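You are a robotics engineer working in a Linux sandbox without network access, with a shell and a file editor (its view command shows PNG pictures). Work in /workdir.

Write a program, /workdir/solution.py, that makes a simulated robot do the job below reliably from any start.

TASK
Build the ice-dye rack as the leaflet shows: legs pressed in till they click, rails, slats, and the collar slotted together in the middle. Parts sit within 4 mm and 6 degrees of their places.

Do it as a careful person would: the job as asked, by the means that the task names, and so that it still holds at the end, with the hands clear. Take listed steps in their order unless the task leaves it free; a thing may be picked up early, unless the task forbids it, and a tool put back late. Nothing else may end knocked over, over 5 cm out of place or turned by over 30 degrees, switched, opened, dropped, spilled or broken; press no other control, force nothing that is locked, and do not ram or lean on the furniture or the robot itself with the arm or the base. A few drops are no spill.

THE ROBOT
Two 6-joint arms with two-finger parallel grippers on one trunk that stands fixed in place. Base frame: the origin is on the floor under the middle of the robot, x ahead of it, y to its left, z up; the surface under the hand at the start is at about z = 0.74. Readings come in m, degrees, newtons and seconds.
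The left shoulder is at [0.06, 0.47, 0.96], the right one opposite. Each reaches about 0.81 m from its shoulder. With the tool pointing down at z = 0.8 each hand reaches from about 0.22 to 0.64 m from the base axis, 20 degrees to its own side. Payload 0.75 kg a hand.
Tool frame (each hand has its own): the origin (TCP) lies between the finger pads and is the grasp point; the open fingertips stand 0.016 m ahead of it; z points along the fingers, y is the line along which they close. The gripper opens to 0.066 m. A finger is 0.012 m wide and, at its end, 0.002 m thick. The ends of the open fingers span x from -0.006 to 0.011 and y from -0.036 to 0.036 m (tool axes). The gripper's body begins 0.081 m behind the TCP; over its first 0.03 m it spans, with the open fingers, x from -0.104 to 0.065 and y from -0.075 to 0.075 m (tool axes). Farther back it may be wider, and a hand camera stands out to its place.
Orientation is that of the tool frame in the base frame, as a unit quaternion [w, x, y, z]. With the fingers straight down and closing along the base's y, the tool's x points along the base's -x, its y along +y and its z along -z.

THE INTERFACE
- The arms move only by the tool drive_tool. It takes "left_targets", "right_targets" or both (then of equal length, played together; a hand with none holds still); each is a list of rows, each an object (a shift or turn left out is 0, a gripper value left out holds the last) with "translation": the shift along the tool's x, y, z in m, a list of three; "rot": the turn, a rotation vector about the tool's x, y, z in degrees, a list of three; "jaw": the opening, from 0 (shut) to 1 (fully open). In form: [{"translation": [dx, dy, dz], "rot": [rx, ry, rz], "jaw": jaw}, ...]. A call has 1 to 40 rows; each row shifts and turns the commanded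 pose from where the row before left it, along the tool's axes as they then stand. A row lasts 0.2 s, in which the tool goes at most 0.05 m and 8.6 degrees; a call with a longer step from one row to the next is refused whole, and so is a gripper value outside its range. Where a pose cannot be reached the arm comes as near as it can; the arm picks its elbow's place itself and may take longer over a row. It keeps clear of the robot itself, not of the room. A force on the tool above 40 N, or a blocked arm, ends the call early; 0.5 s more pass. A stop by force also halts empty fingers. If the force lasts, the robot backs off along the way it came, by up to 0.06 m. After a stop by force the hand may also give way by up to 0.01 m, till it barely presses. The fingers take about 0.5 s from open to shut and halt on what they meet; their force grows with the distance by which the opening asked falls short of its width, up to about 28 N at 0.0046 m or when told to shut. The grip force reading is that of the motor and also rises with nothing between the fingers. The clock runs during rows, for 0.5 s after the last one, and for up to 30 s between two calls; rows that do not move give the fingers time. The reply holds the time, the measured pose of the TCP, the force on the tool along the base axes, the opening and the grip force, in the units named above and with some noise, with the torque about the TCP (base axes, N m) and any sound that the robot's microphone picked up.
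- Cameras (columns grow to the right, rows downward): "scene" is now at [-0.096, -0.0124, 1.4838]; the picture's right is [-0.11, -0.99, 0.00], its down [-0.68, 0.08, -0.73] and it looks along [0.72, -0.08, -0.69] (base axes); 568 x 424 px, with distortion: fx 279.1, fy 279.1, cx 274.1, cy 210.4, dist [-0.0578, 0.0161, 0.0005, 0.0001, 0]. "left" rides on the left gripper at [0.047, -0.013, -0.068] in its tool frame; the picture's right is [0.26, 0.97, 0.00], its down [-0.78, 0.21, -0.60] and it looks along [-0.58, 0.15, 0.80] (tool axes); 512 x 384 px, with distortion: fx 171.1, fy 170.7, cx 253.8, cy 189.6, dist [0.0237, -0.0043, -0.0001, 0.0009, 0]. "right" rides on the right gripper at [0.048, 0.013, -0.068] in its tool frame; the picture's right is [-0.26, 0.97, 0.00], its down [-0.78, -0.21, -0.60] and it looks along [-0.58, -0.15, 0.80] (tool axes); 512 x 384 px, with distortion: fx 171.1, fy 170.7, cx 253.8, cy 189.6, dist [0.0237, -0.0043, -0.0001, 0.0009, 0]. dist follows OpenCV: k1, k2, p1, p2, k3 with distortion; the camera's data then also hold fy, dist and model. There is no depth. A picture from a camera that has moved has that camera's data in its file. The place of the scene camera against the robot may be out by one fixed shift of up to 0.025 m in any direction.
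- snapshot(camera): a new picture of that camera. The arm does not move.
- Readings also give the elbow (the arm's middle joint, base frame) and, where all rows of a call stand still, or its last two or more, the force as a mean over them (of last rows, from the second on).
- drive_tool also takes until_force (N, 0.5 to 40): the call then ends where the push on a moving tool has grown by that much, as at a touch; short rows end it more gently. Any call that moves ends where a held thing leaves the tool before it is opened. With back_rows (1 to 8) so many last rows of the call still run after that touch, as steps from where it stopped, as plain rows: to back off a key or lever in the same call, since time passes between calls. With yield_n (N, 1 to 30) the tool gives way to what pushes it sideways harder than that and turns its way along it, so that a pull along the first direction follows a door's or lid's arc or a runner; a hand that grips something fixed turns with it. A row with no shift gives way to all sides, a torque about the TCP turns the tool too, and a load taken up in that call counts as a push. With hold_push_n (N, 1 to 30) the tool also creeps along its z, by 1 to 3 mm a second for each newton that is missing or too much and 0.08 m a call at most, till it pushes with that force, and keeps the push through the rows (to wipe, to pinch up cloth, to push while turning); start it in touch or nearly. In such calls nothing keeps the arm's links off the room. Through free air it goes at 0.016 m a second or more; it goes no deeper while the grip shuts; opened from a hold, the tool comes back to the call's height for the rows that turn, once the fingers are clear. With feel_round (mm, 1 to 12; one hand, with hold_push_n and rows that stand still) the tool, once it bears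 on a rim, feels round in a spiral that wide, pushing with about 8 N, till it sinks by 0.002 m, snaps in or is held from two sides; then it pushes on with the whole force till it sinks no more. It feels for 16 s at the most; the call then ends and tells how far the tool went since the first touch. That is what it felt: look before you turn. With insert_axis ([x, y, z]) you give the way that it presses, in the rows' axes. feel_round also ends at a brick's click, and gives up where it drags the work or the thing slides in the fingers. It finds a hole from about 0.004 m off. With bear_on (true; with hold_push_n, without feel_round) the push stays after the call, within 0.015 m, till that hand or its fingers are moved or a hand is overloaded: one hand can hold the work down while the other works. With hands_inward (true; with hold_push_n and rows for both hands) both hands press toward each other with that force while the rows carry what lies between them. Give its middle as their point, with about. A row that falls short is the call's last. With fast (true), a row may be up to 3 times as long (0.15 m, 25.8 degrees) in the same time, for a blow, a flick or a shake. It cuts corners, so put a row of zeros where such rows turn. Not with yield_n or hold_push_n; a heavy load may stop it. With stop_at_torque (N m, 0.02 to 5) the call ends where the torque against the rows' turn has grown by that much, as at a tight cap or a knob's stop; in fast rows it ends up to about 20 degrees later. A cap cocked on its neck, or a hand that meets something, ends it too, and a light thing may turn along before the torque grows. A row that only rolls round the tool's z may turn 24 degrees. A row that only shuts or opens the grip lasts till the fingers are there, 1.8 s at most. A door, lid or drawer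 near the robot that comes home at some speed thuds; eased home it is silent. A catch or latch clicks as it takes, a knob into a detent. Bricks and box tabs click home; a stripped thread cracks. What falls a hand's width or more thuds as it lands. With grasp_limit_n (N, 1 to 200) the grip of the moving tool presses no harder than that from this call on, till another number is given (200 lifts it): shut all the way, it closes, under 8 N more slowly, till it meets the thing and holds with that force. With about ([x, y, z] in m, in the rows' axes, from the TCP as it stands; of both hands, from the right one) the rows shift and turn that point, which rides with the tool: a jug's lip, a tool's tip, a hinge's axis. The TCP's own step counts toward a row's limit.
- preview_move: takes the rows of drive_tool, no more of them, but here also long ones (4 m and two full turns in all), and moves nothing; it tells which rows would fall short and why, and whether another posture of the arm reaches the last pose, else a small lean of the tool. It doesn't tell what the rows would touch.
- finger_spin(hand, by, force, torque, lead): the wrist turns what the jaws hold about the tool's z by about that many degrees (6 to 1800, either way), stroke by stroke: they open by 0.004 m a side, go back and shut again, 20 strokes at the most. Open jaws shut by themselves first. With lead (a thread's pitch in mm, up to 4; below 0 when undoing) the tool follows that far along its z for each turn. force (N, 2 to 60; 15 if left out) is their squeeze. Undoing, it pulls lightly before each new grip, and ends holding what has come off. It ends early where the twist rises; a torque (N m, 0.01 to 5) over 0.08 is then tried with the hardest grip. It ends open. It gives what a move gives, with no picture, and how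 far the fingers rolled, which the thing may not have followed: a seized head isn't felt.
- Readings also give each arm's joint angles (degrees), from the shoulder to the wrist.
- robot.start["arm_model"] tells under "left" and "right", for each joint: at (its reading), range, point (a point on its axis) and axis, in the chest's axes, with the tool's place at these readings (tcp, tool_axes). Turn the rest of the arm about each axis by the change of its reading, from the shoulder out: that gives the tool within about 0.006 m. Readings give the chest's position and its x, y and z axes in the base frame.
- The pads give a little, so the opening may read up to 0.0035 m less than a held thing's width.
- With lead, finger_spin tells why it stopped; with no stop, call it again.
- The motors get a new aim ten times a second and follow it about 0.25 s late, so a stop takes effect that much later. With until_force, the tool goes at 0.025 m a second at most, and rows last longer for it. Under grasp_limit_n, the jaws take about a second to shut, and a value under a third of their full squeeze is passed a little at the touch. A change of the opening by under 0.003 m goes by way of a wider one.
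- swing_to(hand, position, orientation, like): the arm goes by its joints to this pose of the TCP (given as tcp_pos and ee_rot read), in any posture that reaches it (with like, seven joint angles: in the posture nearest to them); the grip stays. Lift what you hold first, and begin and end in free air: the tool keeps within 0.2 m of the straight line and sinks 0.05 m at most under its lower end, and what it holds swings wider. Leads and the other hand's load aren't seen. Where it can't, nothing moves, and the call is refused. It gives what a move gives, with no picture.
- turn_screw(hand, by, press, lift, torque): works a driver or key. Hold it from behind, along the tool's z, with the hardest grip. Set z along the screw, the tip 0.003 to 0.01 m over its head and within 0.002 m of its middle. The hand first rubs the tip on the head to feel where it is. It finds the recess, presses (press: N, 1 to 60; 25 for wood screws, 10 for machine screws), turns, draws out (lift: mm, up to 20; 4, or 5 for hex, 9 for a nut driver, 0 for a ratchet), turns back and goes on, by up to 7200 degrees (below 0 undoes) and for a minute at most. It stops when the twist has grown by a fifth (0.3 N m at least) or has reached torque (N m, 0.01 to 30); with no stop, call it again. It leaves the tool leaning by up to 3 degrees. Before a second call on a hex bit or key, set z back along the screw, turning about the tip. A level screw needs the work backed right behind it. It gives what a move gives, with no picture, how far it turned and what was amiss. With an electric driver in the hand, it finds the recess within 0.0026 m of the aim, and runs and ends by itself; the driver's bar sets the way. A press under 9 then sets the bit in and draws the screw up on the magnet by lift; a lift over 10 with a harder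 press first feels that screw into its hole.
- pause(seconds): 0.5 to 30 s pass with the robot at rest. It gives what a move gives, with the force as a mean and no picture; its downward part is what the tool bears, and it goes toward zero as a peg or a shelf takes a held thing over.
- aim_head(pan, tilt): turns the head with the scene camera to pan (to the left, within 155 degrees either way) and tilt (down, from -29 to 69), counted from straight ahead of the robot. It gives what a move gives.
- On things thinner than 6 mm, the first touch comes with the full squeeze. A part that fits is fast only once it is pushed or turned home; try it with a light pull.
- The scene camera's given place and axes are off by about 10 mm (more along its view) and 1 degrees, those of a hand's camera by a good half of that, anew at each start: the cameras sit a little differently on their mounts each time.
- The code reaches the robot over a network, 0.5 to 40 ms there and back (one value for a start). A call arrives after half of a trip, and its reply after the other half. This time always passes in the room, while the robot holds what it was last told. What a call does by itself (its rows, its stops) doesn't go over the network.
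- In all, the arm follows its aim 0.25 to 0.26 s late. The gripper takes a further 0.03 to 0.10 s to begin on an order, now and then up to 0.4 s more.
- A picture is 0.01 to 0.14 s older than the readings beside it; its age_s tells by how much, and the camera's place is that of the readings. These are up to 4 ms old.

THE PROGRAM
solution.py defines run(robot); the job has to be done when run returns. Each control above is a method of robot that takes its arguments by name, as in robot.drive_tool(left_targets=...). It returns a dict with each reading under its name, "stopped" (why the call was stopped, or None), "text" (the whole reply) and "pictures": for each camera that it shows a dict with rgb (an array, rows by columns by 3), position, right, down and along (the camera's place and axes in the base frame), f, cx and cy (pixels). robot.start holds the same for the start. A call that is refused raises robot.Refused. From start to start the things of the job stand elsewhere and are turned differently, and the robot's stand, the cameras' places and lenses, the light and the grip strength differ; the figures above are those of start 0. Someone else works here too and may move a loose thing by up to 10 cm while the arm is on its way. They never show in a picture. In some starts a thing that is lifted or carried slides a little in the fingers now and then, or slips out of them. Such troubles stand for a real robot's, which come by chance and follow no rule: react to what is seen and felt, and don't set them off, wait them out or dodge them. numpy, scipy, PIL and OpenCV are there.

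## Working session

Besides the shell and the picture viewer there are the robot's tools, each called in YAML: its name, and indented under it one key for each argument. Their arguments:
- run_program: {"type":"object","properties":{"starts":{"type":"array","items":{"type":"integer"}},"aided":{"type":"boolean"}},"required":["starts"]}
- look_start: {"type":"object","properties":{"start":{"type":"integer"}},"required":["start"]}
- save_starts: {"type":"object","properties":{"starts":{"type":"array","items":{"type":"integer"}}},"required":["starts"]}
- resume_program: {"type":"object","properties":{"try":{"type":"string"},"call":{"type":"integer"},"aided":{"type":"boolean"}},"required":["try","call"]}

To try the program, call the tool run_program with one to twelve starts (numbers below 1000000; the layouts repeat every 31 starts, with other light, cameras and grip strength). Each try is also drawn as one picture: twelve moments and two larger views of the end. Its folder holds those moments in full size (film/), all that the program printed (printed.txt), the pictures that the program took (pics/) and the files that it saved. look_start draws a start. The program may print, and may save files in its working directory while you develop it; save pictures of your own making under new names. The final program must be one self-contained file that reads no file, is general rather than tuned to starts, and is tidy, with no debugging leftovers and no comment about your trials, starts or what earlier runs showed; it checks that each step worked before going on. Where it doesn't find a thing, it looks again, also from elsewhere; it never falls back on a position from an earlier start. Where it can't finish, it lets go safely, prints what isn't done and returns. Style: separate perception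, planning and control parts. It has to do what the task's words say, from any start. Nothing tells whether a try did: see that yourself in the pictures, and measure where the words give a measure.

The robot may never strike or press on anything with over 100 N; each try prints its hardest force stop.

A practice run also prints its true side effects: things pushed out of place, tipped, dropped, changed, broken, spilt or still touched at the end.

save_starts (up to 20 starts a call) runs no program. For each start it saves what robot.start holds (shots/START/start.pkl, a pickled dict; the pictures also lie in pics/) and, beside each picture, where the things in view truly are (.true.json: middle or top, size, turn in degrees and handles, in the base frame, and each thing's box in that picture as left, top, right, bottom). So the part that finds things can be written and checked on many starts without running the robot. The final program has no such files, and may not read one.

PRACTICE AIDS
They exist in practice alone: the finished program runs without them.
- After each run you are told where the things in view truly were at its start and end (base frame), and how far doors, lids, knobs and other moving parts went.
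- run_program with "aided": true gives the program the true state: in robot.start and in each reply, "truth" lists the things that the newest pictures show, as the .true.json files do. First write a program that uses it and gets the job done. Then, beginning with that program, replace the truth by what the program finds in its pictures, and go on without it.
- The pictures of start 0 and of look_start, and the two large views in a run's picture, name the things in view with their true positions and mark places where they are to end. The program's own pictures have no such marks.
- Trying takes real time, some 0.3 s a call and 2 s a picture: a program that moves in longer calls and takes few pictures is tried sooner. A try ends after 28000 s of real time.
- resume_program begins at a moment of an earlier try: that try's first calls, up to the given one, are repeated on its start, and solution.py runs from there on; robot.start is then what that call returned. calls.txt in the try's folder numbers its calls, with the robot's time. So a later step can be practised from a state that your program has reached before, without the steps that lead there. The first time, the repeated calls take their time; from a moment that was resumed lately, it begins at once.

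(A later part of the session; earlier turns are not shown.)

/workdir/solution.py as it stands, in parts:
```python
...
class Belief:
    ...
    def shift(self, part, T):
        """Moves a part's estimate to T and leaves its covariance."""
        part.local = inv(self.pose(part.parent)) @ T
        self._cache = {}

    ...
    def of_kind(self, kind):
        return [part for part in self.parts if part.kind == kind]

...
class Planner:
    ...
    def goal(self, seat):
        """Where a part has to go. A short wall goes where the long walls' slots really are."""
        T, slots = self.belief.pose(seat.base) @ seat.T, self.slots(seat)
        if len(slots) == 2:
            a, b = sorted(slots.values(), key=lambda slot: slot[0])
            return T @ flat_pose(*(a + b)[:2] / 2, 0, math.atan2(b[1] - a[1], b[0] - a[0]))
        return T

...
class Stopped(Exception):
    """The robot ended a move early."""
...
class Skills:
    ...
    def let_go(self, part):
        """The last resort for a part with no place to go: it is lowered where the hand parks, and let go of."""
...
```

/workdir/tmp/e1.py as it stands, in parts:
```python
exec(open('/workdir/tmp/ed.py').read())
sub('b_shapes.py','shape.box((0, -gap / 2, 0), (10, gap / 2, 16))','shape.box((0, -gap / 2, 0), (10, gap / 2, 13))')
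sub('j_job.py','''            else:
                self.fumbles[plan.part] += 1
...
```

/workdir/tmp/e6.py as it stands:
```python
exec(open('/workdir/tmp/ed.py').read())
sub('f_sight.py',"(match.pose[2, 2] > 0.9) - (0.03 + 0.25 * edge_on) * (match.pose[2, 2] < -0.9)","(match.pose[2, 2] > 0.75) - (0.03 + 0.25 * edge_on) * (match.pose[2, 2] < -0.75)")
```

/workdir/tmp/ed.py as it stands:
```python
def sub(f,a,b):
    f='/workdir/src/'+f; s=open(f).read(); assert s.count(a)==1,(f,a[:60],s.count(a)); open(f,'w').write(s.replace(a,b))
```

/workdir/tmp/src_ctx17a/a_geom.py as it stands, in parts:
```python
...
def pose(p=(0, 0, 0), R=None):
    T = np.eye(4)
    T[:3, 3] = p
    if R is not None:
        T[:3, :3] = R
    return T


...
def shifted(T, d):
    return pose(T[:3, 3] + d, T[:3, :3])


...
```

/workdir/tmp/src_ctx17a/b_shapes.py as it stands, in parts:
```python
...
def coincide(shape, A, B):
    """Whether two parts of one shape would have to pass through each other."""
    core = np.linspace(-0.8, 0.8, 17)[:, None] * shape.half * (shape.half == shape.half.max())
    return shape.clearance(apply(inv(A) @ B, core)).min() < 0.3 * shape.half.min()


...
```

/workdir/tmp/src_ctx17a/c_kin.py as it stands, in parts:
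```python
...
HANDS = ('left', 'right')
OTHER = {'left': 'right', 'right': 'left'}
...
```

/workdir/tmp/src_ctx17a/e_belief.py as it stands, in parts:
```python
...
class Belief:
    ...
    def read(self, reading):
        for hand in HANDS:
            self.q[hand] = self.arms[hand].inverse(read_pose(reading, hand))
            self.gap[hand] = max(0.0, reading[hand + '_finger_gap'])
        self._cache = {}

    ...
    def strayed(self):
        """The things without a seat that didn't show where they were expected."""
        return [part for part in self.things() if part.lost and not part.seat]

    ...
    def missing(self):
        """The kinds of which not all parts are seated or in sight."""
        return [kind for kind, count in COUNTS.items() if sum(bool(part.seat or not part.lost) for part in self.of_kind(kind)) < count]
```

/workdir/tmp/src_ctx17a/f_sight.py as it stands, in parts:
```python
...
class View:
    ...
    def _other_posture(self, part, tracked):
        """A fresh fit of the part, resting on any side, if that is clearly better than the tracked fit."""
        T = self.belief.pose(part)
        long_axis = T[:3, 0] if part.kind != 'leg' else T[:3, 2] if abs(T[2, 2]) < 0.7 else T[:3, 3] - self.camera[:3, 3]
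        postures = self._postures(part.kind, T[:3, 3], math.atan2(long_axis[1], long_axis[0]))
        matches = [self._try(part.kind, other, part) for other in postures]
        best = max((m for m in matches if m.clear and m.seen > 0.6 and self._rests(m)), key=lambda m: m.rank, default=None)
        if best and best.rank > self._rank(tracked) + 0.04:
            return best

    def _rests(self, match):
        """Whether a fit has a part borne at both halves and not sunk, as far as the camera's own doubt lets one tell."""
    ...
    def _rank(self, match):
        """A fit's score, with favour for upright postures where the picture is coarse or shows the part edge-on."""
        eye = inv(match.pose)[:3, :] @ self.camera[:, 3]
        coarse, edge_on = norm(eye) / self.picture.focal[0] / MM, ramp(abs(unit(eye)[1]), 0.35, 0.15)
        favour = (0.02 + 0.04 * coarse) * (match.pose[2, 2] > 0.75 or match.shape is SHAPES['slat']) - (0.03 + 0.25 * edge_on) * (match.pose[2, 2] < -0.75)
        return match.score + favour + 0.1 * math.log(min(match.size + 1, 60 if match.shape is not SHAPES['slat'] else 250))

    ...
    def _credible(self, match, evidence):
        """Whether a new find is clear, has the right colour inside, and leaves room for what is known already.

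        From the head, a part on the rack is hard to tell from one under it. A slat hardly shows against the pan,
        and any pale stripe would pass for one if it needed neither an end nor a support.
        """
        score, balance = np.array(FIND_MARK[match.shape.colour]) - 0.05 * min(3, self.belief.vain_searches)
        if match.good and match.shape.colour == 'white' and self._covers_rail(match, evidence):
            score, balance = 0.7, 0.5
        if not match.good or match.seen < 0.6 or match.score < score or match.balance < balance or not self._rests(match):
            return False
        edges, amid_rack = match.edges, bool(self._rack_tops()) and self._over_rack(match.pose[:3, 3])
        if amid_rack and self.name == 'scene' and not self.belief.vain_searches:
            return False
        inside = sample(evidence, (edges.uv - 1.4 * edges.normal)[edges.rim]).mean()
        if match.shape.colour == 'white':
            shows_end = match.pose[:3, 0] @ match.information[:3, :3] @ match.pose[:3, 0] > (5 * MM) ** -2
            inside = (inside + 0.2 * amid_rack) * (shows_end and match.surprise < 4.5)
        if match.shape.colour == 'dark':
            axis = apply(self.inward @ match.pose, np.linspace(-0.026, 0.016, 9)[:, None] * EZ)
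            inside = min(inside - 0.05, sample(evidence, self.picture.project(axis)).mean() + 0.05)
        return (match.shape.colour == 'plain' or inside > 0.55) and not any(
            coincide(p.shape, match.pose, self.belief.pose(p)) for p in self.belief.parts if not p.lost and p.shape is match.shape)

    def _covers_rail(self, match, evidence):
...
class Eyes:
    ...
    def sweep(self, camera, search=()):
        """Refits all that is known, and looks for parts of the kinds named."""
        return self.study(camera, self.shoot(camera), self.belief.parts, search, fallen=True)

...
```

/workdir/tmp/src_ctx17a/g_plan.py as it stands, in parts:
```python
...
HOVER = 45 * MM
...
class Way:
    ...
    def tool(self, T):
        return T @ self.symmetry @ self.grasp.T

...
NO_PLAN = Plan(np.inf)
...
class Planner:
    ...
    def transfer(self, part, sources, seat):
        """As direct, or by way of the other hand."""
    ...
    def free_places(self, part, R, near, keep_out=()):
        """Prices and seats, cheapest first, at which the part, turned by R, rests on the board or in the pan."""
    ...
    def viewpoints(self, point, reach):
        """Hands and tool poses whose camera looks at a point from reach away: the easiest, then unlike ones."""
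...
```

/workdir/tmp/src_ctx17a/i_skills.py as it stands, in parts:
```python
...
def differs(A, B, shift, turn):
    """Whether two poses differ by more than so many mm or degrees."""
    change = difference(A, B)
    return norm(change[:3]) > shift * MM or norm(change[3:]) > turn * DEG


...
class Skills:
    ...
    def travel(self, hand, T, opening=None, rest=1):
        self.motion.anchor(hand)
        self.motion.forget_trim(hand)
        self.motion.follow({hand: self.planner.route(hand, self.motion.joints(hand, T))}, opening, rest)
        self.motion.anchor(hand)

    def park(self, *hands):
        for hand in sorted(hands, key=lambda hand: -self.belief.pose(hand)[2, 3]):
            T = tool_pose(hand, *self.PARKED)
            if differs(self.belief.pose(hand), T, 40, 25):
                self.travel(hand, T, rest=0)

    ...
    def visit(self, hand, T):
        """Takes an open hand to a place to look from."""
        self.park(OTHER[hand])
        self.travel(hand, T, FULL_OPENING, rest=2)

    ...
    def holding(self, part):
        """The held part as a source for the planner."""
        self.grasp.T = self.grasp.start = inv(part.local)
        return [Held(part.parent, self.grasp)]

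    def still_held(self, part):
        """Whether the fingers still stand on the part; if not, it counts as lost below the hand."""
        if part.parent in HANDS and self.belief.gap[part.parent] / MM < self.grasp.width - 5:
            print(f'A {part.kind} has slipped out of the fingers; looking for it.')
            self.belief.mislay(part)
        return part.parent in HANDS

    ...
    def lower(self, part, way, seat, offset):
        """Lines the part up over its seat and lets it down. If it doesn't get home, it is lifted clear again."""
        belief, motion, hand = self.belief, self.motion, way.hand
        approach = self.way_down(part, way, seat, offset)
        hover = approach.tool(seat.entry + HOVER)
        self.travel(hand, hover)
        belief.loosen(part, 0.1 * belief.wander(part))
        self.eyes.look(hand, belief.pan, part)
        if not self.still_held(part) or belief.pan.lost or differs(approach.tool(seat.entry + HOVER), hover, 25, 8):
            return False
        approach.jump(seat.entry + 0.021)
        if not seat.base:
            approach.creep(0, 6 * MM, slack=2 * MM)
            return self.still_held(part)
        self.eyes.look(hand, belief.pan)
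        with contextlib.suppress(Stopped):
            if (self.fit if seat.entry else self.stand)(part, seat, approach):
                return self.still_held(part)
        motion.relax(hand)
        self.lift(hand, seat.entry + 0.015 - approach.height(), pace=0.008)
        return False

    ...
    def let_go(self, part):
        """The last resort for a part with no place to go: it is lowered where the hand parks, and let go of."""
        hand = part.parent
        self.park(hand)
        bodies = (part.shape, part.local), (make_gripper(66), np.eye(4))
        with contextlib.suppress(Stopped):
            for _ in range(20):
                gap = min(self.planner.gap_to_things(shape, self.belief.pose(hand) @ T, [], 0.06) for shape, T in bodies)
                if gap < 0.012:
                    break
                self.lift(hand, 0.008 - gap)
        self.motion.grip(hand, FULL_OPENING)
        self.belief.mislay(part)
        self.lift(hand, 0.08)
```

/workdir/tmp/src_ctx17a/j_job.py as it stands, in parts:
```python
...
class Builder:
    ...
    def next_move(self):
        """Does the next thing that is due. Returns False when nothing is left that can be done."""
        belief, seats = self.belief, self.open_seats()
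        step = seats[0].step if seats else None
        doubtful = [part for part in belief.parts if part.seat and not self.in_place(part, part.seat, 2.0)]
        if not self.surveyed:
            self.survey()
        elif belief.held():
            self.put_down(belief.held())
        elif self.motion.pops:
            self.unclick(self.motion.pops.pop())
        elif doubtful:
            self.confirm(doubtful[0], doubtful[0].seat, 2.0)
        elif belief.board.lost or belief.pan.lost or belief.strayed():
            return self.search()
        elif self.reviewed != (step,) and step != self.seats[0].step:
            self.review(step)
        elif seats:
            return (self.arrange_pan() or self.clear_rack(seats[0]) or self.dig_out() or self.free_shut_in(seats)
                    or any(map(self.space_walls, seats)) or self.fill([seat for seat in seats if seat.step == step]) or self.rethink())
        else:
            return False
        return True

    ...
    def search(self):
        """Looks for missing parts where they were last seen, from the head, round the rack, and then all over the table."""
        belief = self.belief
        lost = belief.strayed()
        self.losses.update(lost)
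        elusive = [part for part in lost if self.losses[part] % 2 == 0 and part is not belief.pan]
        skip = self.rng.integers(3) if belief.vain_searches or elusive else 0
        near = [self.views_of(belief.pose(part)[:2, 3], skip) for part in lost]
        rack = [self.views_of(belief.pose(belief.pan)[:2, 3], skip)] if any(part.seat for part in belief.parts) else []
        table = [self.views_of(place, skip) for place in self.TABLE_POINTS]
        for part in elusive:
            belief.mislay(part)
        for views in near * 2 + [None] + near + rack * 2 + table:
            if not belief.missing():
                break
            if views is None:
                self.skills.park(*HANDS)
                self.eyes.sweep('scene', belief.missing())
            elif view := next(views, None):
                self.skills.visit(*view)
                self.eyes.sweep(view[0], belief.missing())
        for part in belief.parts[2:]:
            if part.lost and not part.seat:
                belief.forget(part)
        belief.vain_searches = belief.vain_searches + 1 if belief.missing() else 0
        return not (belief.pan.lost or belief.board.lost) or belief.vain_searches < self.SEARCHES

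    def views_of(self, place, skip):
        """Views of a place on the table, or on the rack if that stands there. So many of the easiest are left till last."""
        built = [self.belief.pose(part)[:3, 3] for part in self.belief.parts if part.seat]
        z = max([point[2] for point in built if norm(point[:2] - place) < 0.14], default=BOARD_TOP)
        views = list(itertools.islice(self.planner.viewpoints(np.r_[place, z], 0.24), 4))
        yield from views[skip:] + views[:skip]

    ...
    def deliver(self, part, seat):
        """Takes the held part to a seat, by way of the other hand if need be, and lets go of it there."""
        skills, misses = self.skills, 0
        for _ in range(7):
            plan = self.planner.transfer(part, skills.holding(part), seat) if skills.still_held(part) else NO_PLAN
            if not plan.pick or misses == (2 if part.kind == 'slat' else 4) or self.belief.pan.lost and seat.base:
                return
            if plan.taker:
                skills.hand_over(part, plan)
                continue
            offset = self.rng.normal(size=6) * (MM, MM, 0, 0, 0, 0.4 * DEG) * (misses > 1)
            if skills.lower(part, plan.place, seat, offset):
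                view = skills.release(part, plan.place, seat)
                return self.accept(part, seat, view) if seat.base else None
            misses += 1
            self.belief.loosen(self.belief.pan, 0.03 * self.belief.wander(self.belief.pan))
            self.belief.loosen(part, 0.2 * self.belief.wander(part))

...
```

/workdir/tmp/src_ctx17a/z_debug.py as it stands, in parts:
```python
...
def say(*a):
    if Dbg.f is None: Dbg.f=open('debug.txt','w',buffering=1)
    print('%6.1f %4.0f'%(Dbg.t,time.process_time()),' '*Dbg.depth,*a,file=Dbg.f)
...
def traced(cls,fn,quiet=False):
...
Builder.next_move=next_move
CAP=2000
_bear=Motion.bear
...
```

```bash
cd /workdir && cp -r src tmp/src_ctx18a && python3 - <<'EOF'
exec(open('tmp/ed.py').read())
# 1: a refit may not move a part onto a neighbour that is known already
sub('f_sight.py','''        best = max((m for m in matches if m.clear and m.seen > 0.6 and self._rests(m)), key=lambda m: m.rank, default=None)
        if best and best.rank > self._rank(tracked) + 0.04:
            return best
''','''        matches = [m for m in matches if m.clear and m.seen > 0.6 and self._rests(m) and not self._known(m, part)]
        best = max(matches, key=lambda m: m.rank, default=None)
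        if best and best.rank > self._rank(tracked) + 0.04:
            return best

    def _known(self, match, but=None):
        """Whether a fit shows a part that is accounted for already."""
        return any(coincide(p.shape, match.pose, self.belief.pose(p)) for p in self.belief.parts
                   if p is not but and not p.lost and p.shape is match.shape)
''')
sub('f_sight.py','''        return (match.shape.colour == 'plain' or inside > 0.55) and not any(
            coincide(p.shape, match.pose, self.belief.pose(p)) for p in self.belief.parts if not p.lost and p.shape is match.shape)
''','''        return (match.shape.colour == 'plain' or inside > 0.55) and not self._known(match)
''')
# 2: search as soon as something has gone missing
sub('j_job.py','''        elif belief.board.lost or belief.pan.lost or belief.strayed():
''','''        elif belief.board.lost or belief.pan.lost or belief.strayed() or (belief.missing() and not belief.vain_searches):
''')
# 3: a pan that moves while a part is carried
sub('j_job.py','''        self.losses.update(lost)
''','''        self.losses.update(lost)
        self.pan_moves *= not belief.pan.lost
''')
sub('j_job.py','''    def views_of(self, place, skip):
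''','''    def find_pan(self, hand):
        """Looks for a pan that has moved while a part was carried: from the head, then with the hand that is free."""
        belief = self.belief
        print('The pan is not where it was; looking for it.')
        self.pan_moves = 0
        self.skills.park(*HANDS)
        self.eyes.sweep('scene', ['pan'])
        views = (T for viewer, T in self.planner.viewpoints(belief.pose(belief.pan)[:3, 3], 0.24) if viewer == hand)
        for T in itertools.islice(views, 3):
            self.skills.visit(hand, T)
            self.eyes.sweep(hand, ['pan'])
            if not belief.pan.lost:
                break
        self.skills.park(hand)

    def views_of(self, place, skip):
''')
sub('j_job.py','''        for _ in range(7):
            plan = self.planner.transfer(part, skills.holding(part), seat) if skills.still_held(part) else NO_PLAN
''','''        for _ in range(7):
            if self.belief.pan.lost and seat.base and skills.still_held(part):
                self.find_pan(OTHER[part.parent])
            plan = self.planner.transfer(part, skills.holding(part), seat) if skills.still_held(part) else NO_PLAN
''')
sub('i_skills.py','''        if not self.still_held(part) or belief.pan.lost or differs(approach.tool(seat.entry + HOVER), hover, 25, 8):
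''','''        if not self.still_held(part) or (seat.base and seat.base.lost) or differs(approach.tool(seat.entry + HOVER), hover, 25, 8):
''')
# 4: the last resort lets go over a free place
sub('i_skills.py','''        """The last resort for a part with no place to go: it is lowered where the hand parks, and let go of."""
        hand = part.parent
        self.park(hand)
''','''        """The last resort for a part with no way to be set down: it is lowered over a free place, and let go of."""
        hand = part.parent
        self.park(hand)
        here = self.belief.pose(part)[:3, 3]
        for _, place in itertools.islice(self.planner.free_places(part, np.eye(3), here[:2] * (1, 0.75)), 1):
            self.travel(hand, shifted(self.belief.pose(hand), (place.T[:3, 3] - here) * (1, 1, 0)))
''')
EOF
./mk.sh src/z_debug.py && python3 tmp/g7.py; sed -n '/def aside/,/def free_places/p' src/g_plan.py; sed -n '/def pan_place/,/def _by_handover/p' src/g_plan.py; sed -n 1,137p src/h_control.py; cat runs/053_start1269/printed.txt
```

```text
[('le19', array([ 637., -286.,  771.]), np.float64(1.0), False, 2), ('le20', array([ 655., -323.,  755.]), np.float64(-0.1), False, 1)]
le19:0.47/1.0 pa1:0.03/0.3 le20:0.91/0.9 sh8:0.90/1.0 le18:0.01/0.9 sh7:0.91/1.0
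[('le19', array([ 638., -286.,  772.]), np.float64(1.0), False, 3), ('le20', array([ 660., -322.,  752.]), np.float64(-0.0), False, 2)] ['leg'] [<__main__.Part object at 0x7f5d3d7ef6e0>]
    def aside(self, part, sources, near, keep_out=()):
        """A plan that sets the part down on the board close to near, upright if that can be."""
        keep_out = [apply(self.belief.pose(self.belief.pan), self.belief.pan.shape.corners), *keep_out]
        for R in RESTING[part.kind]:
            best = NO_PLAN
            for price, place in itertools.islice(self.free_places(part, R, near, keep_out), 25):
                if price > best.cost:
                    break
                plan = self.direct(part, sources, place)
                if price + plan.cost < best.cost:
                    best = Plan(price + plan.cost, part, place, plan.pick, plan.place)
            if best.pick:
                return best
        return NO_PLAN

    def free_places(self, part, R, near, keep_out=()):
    def pan_place(self, seats, trapped):
        """Where on the board the pan should stand so that the arms reach its open seats, and a part trapped beside it."""
        belief, pan = self.belief, self.belief.pan
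        now, board = belief.pose(pan), belief.pose(belief.board)
        supply = {kind: 'left' if sum(belief.pose(p)[1, 3] for p in belief.loose(kind)) > 0 else 'right' for kind in COUNTS}

        def effort(T, seat):
            part, grasps = belief.of_kind(seat.kind)[0], grasps_for(seat.kind)[:7 if seat.kind == 'leg' else None]
            prices = np.array([grasp.cost for grasp in grasps])
            return min(8, *((Spot(self, hand, part, T @ seat.T, grasps, seat.entry + 0.008).bounds + prices).min()
                            + 1.2 * (hand != supply[seat.kind]) for hand in HANDS))

        def trouble(T):
            beside = trapped in belief.loose() and not self.over_pan(trapped)
            gap = distance(pan.shape, T, trapped.shape, belief.pose(trapped), 0.04) if beside else 0.04
            return sum(effort(T, seat) for seat in seats) + 30 * ramp(gap, 0.03, 0.0)

        best = trouble(now), now
        for shift in itertools.product(np.arange(-0.18, 0.1, 0.02), np.arange(-0.12, 0.13, 0.015), [0]):
            T = shifted(now, shift)
            on_board = (np.abs(apply(inv(board) @ T, pan.shape.corners)[:, :2]) < belief.board.shape.half[:2] + 0.008).all()
            if on_board and T[0, 3] < 0.52 and all(distance(pan.shape, blend(now, T, share), FITTINGS, board) > least
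                                                  for share, least in ((1, 6 * MM), (0.5, 0))):
                cost = DRAG_COST + 8 * norm(shift) + len(self.in_the_way(T)) * 0.7 + trouble(T)
                best = min(best, (cost, T), key=lambda item: item[0])
        return best[1]

    def _by_handover(self, part, source, target, seat, best):


# ======================================================================================
# Control, part 1: soft joints, with friction fed forward and the rest corrected from the readings
# ======================================================================================
FULL_OPENING = 66.0


class Stopped(Exception):
    """The robot ended a move early."""


class Motion:
    """Drives the hands to true poses. Openings are in mm."""
    SAG = np.array([0, 0.18, 0.12, 0, 0.3, 0]) * DEG
    FRICTION, LOADED_FRICTION = np.array([[0.15, 0.5, 0.38, 0.17, 0.2, 0.15], [0, 0.08, 0, 0, 0, 0]]) * DEG
    MOST_STEPS = 80
    STIFFNESS = np.array([43, 265, 227, 10.4, 37, 10.4])

    def __init__(self, robot, belief):
        self.robot, self.belief = robot, belief
        self.sounds, self.pops = [], []
        self.reply = robot.start
        self.aim = {hand: read_pose(robot.start, hand) for hand in HANDS}
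        self.steps = dict.fromkeys(HANDS, np.inf)
        self.goal = dict(belief.q)
        self.side = {hand: np.zeros(6) for hand in HANDS}
        self.trim = {hand: np.zeros(6) for hand in HANDS}

    def _rows_to(self, hand, extra=0.0):
        """Rows that take the command to where it brings the joints to their goal, and extra beyond."""
        arm, load = self.belief.arms[hand], np.zeros(6)
        load[arm.PITCHES] = arm.load(self.goal[hand])
        lag = (self.FRICTION + self.LOADED_FRICTION * np.abs(load)) * self.side[hand] - self.SAG * load + self.trim[hand]
        start, end, rows = self.aim[hand], arm.forward(self.goal[hand] + lag + extra), []
        span = difference(end, start)
        count = max(1, math.ceil(max(norm(span[:3]) / 0.048, norm(span[3:]) / (8.4 * DEG))))
        self.steps[hand] += count
        for i in range(count):
            reached = blend(start, end, (i + 1) / count)
            step, self.aim[hand] = inv(self.aim[hand]) @ reached, reached
            rows.append({'translation': step[:3, 3].tolist(), 'rot': (rotvec(step[:3, :3]) / DEG).tolist()})
        return rows

    def _rows_along(self, hand, path, pace):
        """Rows through a list of joint readings, at about pace metres a row."""
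        arm, rows = self.belief.arms[hand], []
        for q in path:
            poses = [arm.forward(between) for between in np.linspace(self.goal[hand], q, 4)]
            spans = [difference(b, a) for a, b in zip(poses, poses[1:])]
            count = max(1, math.ceil(3 * max(max(norm(s[:3]) / pace, norm(s[3:]) / (7.5 * DEG)) for s in spans)))
            for between in np.linspace(self.goal[hand], q, count + 1)[1:]:
                self.side[hand] = (self.side[hand] + (between - self.goal[hand]) / (0.5 * DEG)).clip(-1, 1)
                self.goal[hand] = between
                rows += self._rows_to(hand)
        return rows

    def send(self, rows):
        """Plays each hand's rows."""
        count = max(map(len, rows.values()))
        for first in range(0, count, 40):
            targets = {hand + '_targets': (own + [{}] * count)[first:min(count, first + 40)] for hand, own in rows.items()}
            self._heed(self.robot.drive_tool(**targets), rows)

    def _heed(self, reply, hands):
        """Takes in the reply to a move. After one that ended early, the commands stand about where the hands are."""
        self.reply = reply
        self.belief.read(reply)
        heard = re.findall(r'\w+', str(reply.get('heard', '')))
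        self.sounds += heard
        if 'pop' in heard:
            self.pops.append(min((self.belief.pose(hand)[:3, 3] for hand in hands), key=lambda point: point[2]))
        trouble = reply['stopped'] or next((key for key in reply if 'out of reach' in key), None)
        if trouble:
            for hand in HANDS if reply['stopped'] else hands:
                self.aim[hand] = read_pose(reply, hand)
                self.steps[hand] = np.inf
                self._stand(hand)
            raise Stopped(trouble)

    def anchor(self, hand):
        """Rows are steps from a commanded pose that is never told. Now and then a swing in free air sets it anew."""
        if self.steps[hand] > self.MOST_STEPS or np.abs(self.goal[hand] - self.belief.q[hand]).max() > 3 * DEG:
            x, y, z, w = Rotation.from_matrix(self.aim[hand][:3, :3]).as_quat().tolist()
            with contextlib.suppress(self.robot.Refused):
                self._heed(self.robot.swing_to(hand=hand, position=self.aim[hand][:3, 3].tolist(), orientation=[w, x, y, z],
                                               like=list(self.reply[hand + '_joint angles'])), [hand])
                self.steps[hand] = 0

    def _stand(self, hand):
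        self.goal[hand], self.side[hand], self.trim[hand] = self.belief.q[hand], np.zeros(6), np.zeros(6)

    def follow(self, paths, opening=None, rest=1, pace=0.04):
        """Takes one hand or both through lists of joint readings."""
        rows = {hand: self._rows_along(hand, path, pace) + [{}] * rest for hand, path in paths.items()}
        if opening is not None:
            for own in rows.values():
                own[len(own) // 2] = dict(own[len(own) // 2], jaw=min(1.0, opening / FULL_OPENING))
        self.send(rows)

    def joints(self, hand, T):
        return self.belief.arms[hand].reading_for(T, self.belief.error(hand))

    def line(self, hand, T, opening=None, rest=0, pace=0.015):
        """A straight move."""
        start = self.belief.arms[hand].true_pose(self.goal[hand], self.belief.error(hand))[0]
        count = max(1, math.ceil(norm(T[:3, 3] - start[:3, 3]) / pace))
        self.follow({hand: [self.joints(hand, blend(start, T, (i + 1) / count)) for i in range(count)]}, opening, rest)

    def steer(self, hand, T, rest=0):
        """A short move that also makes up for half of what the joints missed of the last one."""
        self.trim[hand] = (self.trim[hand] + 0.5 * (self.goal[hand] - self.belief.q[hand])).clip(-1.2 * DEG, 1.2 * DEG)
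        self.line(hand, T, rest=rest)

    def upthrust(self, hand):
        return self.reply[hand + '_ft_force'][2]

    def forget_trim(self, hand):
        self.trim[hand] = np.zeros(6)

    def bear(self, hand, force, point):
        """Pushes straight down through a point with about force newtons, until the hand's next move."""
        _, axes, points = self.belief.arms[hand].chain(self.goal[hand] + self.belief.error(hand)[Arm.OFFSETS])
        self.send({hand: self._rows_to(hand, -force * cross(axes, point - points)[:, 2] / self.STIFFNESS) + [{}]})

    def relax(self, hand):
        """Takes the command back to where the hand is, so that it pushes nothing."""
        self._stand(hand)
        self.send({hand: self._rows_to(hand)})

    def grip(self, hand, opening):
        """Sets the fingers and returns the opening that they reach."""
        self.send({hand: [{'jaw': min(1.0, opening / FULL_OPENING)}]})
        return self.belief.gap[hand] / MM

    def rest(self, hand, rows=1):
        self.send({hand: [{}] * rows})
Not done: 1 x leg, 2 x rail, 5 x slat, 2 x long wall, 2 x short wall
```

```bash
cd /workdir && python3 - <<'EOF'
exec(open('tmp/ed.py').read())
sub('j_job.py','''            self.skills.visit(hand, T)
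            self.eyes.sweep(hand, ['pan'])
            if not belief.pan.lost:
                break
''','''            if belief.pan.lost:
                self.skills.visit(hand, T)
                self.eyes.sweep(hand, ['pan'])
''')
EOF
cat > tmp/f3.py <<'EOF'


traced(Builder,'find_pan')
_seen=collections.Counter(); _lower=Skills.lower
def lower(self,part,way,seat,offset):
    b=self.belief
    done=sum(bool(p.seat) for p in b.of_kind('leg'))
    if seat.base and part.kind=='leg' and done==2 and not _seen['a']:
        _seen['a']=1
        pan=b.pose(b.pan); say('TEST PAN SHIFT')
        b.shift(b.pan,shifted(pan,np.array([-0.03,0.08*np.sign(way.tool(self.planner.goal(seat))[1,3]+1e-6),0])))
    if seat.base and part.kind=='leg' and done==3 and not _seen['b']:
        _seen['b']=1
        say('TEST LET GO'); self.let_go(part); raise Stopped('test')
    return _lower(self,part,way,seat,offset)
Skills.lower=lower
EOF
./mk.sh src/z_debug.py tmp/f3.py && sed -i 's/^CAP=2000/CAP=420/' solution.py
```

```text
(no output)
```

run_program:
  starts: [1269,1270]
  aided: true

```text
start 1269: the program ran to its end; ended at 437 s after 401 calls; force stops 0; side effects: none; picture: runs/055_start1269/film.png
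truly, at the start (base frame, m): drip pan middle [0.527, 0.015, 0.761], turned -90.0 degrees; notched rail middle [0.339, 0.33, 0.76], turned 105.0 degrees; notched rail middle [0.422, 0.29, 0.76], turned -90.0 degrees; rack slat middle [0.599, 0.412, 0.755], turned -75.0 degrees; rack slat middle [0.557, 0.34, 0.761], turned -90.0 degrees; rack slat middle [0.557, 0.295, 0.761], turned -90.0 degrees; rack slat middle [0.557, 0.25, 0.761], turned -90.0 degrees; rack slat middle [0.557, 0.205, 0.761], turned -90.0 degrees; long collar wall middle [0.361, -0.201, 0.769], turned 67.0 degrees; short collar wall middle [0.55, -0.31, 0.769], turned -91.0 degrees; long collar wall middle [0.443, -0.26, 0.769], turned -90.0 degrees; short collar wall middle [0.397, -0.383, 0.769], turned -94.0 degrees; rack leg middle [0.405, -0.018, 0.781], turned 100.0 degrees; rack leg middle [0.353, -0.056, 0.781], turned -69.0 degrees; rack leg middle [0.694, -0.283, 0.772], turned -125.0 degrees; rack leg middle [0.662, -0.175, 0.781], turned -162.0 degrees
truly, at the end (base frame, m): drip pan middle [0.431, 0.023, 0.761], turned -91.0 degrees; notched rail middle [0.339, 0.33, 0.76], turned 105.0 degrees; notched rail middle [0.422, 0.29, 0.76], turned -90.0 degrees; rack slat middle [0.599, 0.412, 0.755], turned -75.0 degrees; rack slat middle [0.557, 0.34, 0.761], turned -90.0 degrees; rack slat middle [0.557, 0.295, 0.761], turned -90.0 degrees; rack slat middle [0.557, 0.25, 0.761], turned -90.0 degrees; rack slat middle [0.557, 0.205, 0.761], turned -90.0 degrees; long collar wall middle [0.373, -0.246, 0.769], turned 76.0 degrees; short collar wall middle [0.55, -0.31, 0.769], turned -91.0 degrees; long collar wall middle [0.443, -0.26, 0.769], turned -90.0 degrees; short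 collar wall middle [0.397, -0.383, 0.769], turned -94.0 degrees; rack leg middle [0.362, -0.081, 0.791], turned 143.0 degrees; rack leg middle [0.483, -0.374, 0.781], turned 69.0 degrees; rack leg middle [0.364, 0.129, 0.791], turned -96.0 degrees; rack leg middle [0.662, -0.175, 0.781], turned -162.0 degrees
The pan is not where it was; looking for it.
Not done: 2 x leg, 2 x rail, 5 x slat, 2 x long wall, 2 x short wall

start 1270: the program ran to its end; ended at 463 s after 395 calls; force stops 0; side effects: none; picture: runs/055_start1270/film.png
truly, at the start (base frame, m): drip pan middle [0.477, -0.035, 0.761], turned -90.0 degrees; notched rail middle [0.299, 0.143, 0.76], turned -78.0 degrees; notched rail middle [0.372, 0.24, 0.76], turned -90.0 degrees; rack slat middle [0.507, 0.335, 0.761], turned -90.0 degrees; rack slat middle [0.507, 0.29, 0.761], turned -90.0 degrees; rack slat middle [0.507, 0.245, 0.761], turned -90.0 degrees; rack slat middle [0.507, 0.2, 0.761], turned -90.0 degrees; rack slat middle [0.484, 0.145, 0.761], turned 94.0 degrees; long collar wall middle [0.295, -0.355, 0.769], turned -103.0 degrees; short collar wall middle [0.517, -0.34, 0.769], turned -180.0 degrees; long collar wall middle [0.388, -0.393, 0.769], turned 102.0 degrees; short collar wall middle [0.517, -0.4, 0.769], turned -180.0 degrees; rack leg middle [0.475, -0.438, 0.781], turned -46.0 degrees; rack leg middle [0.633, -0.286, 0.772], turned -154.0 degrees; rack leg middle [0.331, -0.234, 0.781], turned -172.0 degrees; rack leg middle [0.657, -0.323, 0.749], turned -87.0 degrees
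truly, at the end (base frame, m): drip pan middle [0.379, -0.035, 0.761], turned -91.0 degrees; notched rail middle [0.447, -0.036, 0.821], turned 89.0 degrees; notched rail middle [0.311, -0.035, 0.821], turned -90.0 degrees; rack slat middle [0.507, 0.335, 0.761], turned -90.0 degrees; rack slat middle [0.507, 0.29, 0.761], turned -90.0 degrees; rack slat middle [0.507, 0.245, 0.761], turned -90.0 degrees; rack slat middle [0.379, -0.107, 0.83], turned -90.0 degrees; rack slat middle [0.484, 0.145, 0.761], turned 94.0 degrees; long collar wall middle [0.294, -0.355, 0.769], turned -103.0 degrees; short collar wall middle [0.517, -0.34, 0.769], turned 180.0 degrees; long collar wall middle [0.387, -0.393, 0.769], turned 102.0 degrees; short collar wall middle [0.517, -0.4, 0.769], turned 180.0 degrees; rack leg middle [0.312, 0.071, 0.791], turned -46.0 degrees; rack leg middle [0.448, 0.069, 0.791], turned -139.0 degrees; rack leg middle [0.31, -0.139, 0.791], turned -171.0 degrees; rack leg middle [0.446, -0.141, 0.791], turned -31.0 degrees
The pan is not where it was; looking for it.
A slat does not seem to sit well; doing it over.
Not done: 4 x slat, 2 x long wall, 2 x short wall
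```

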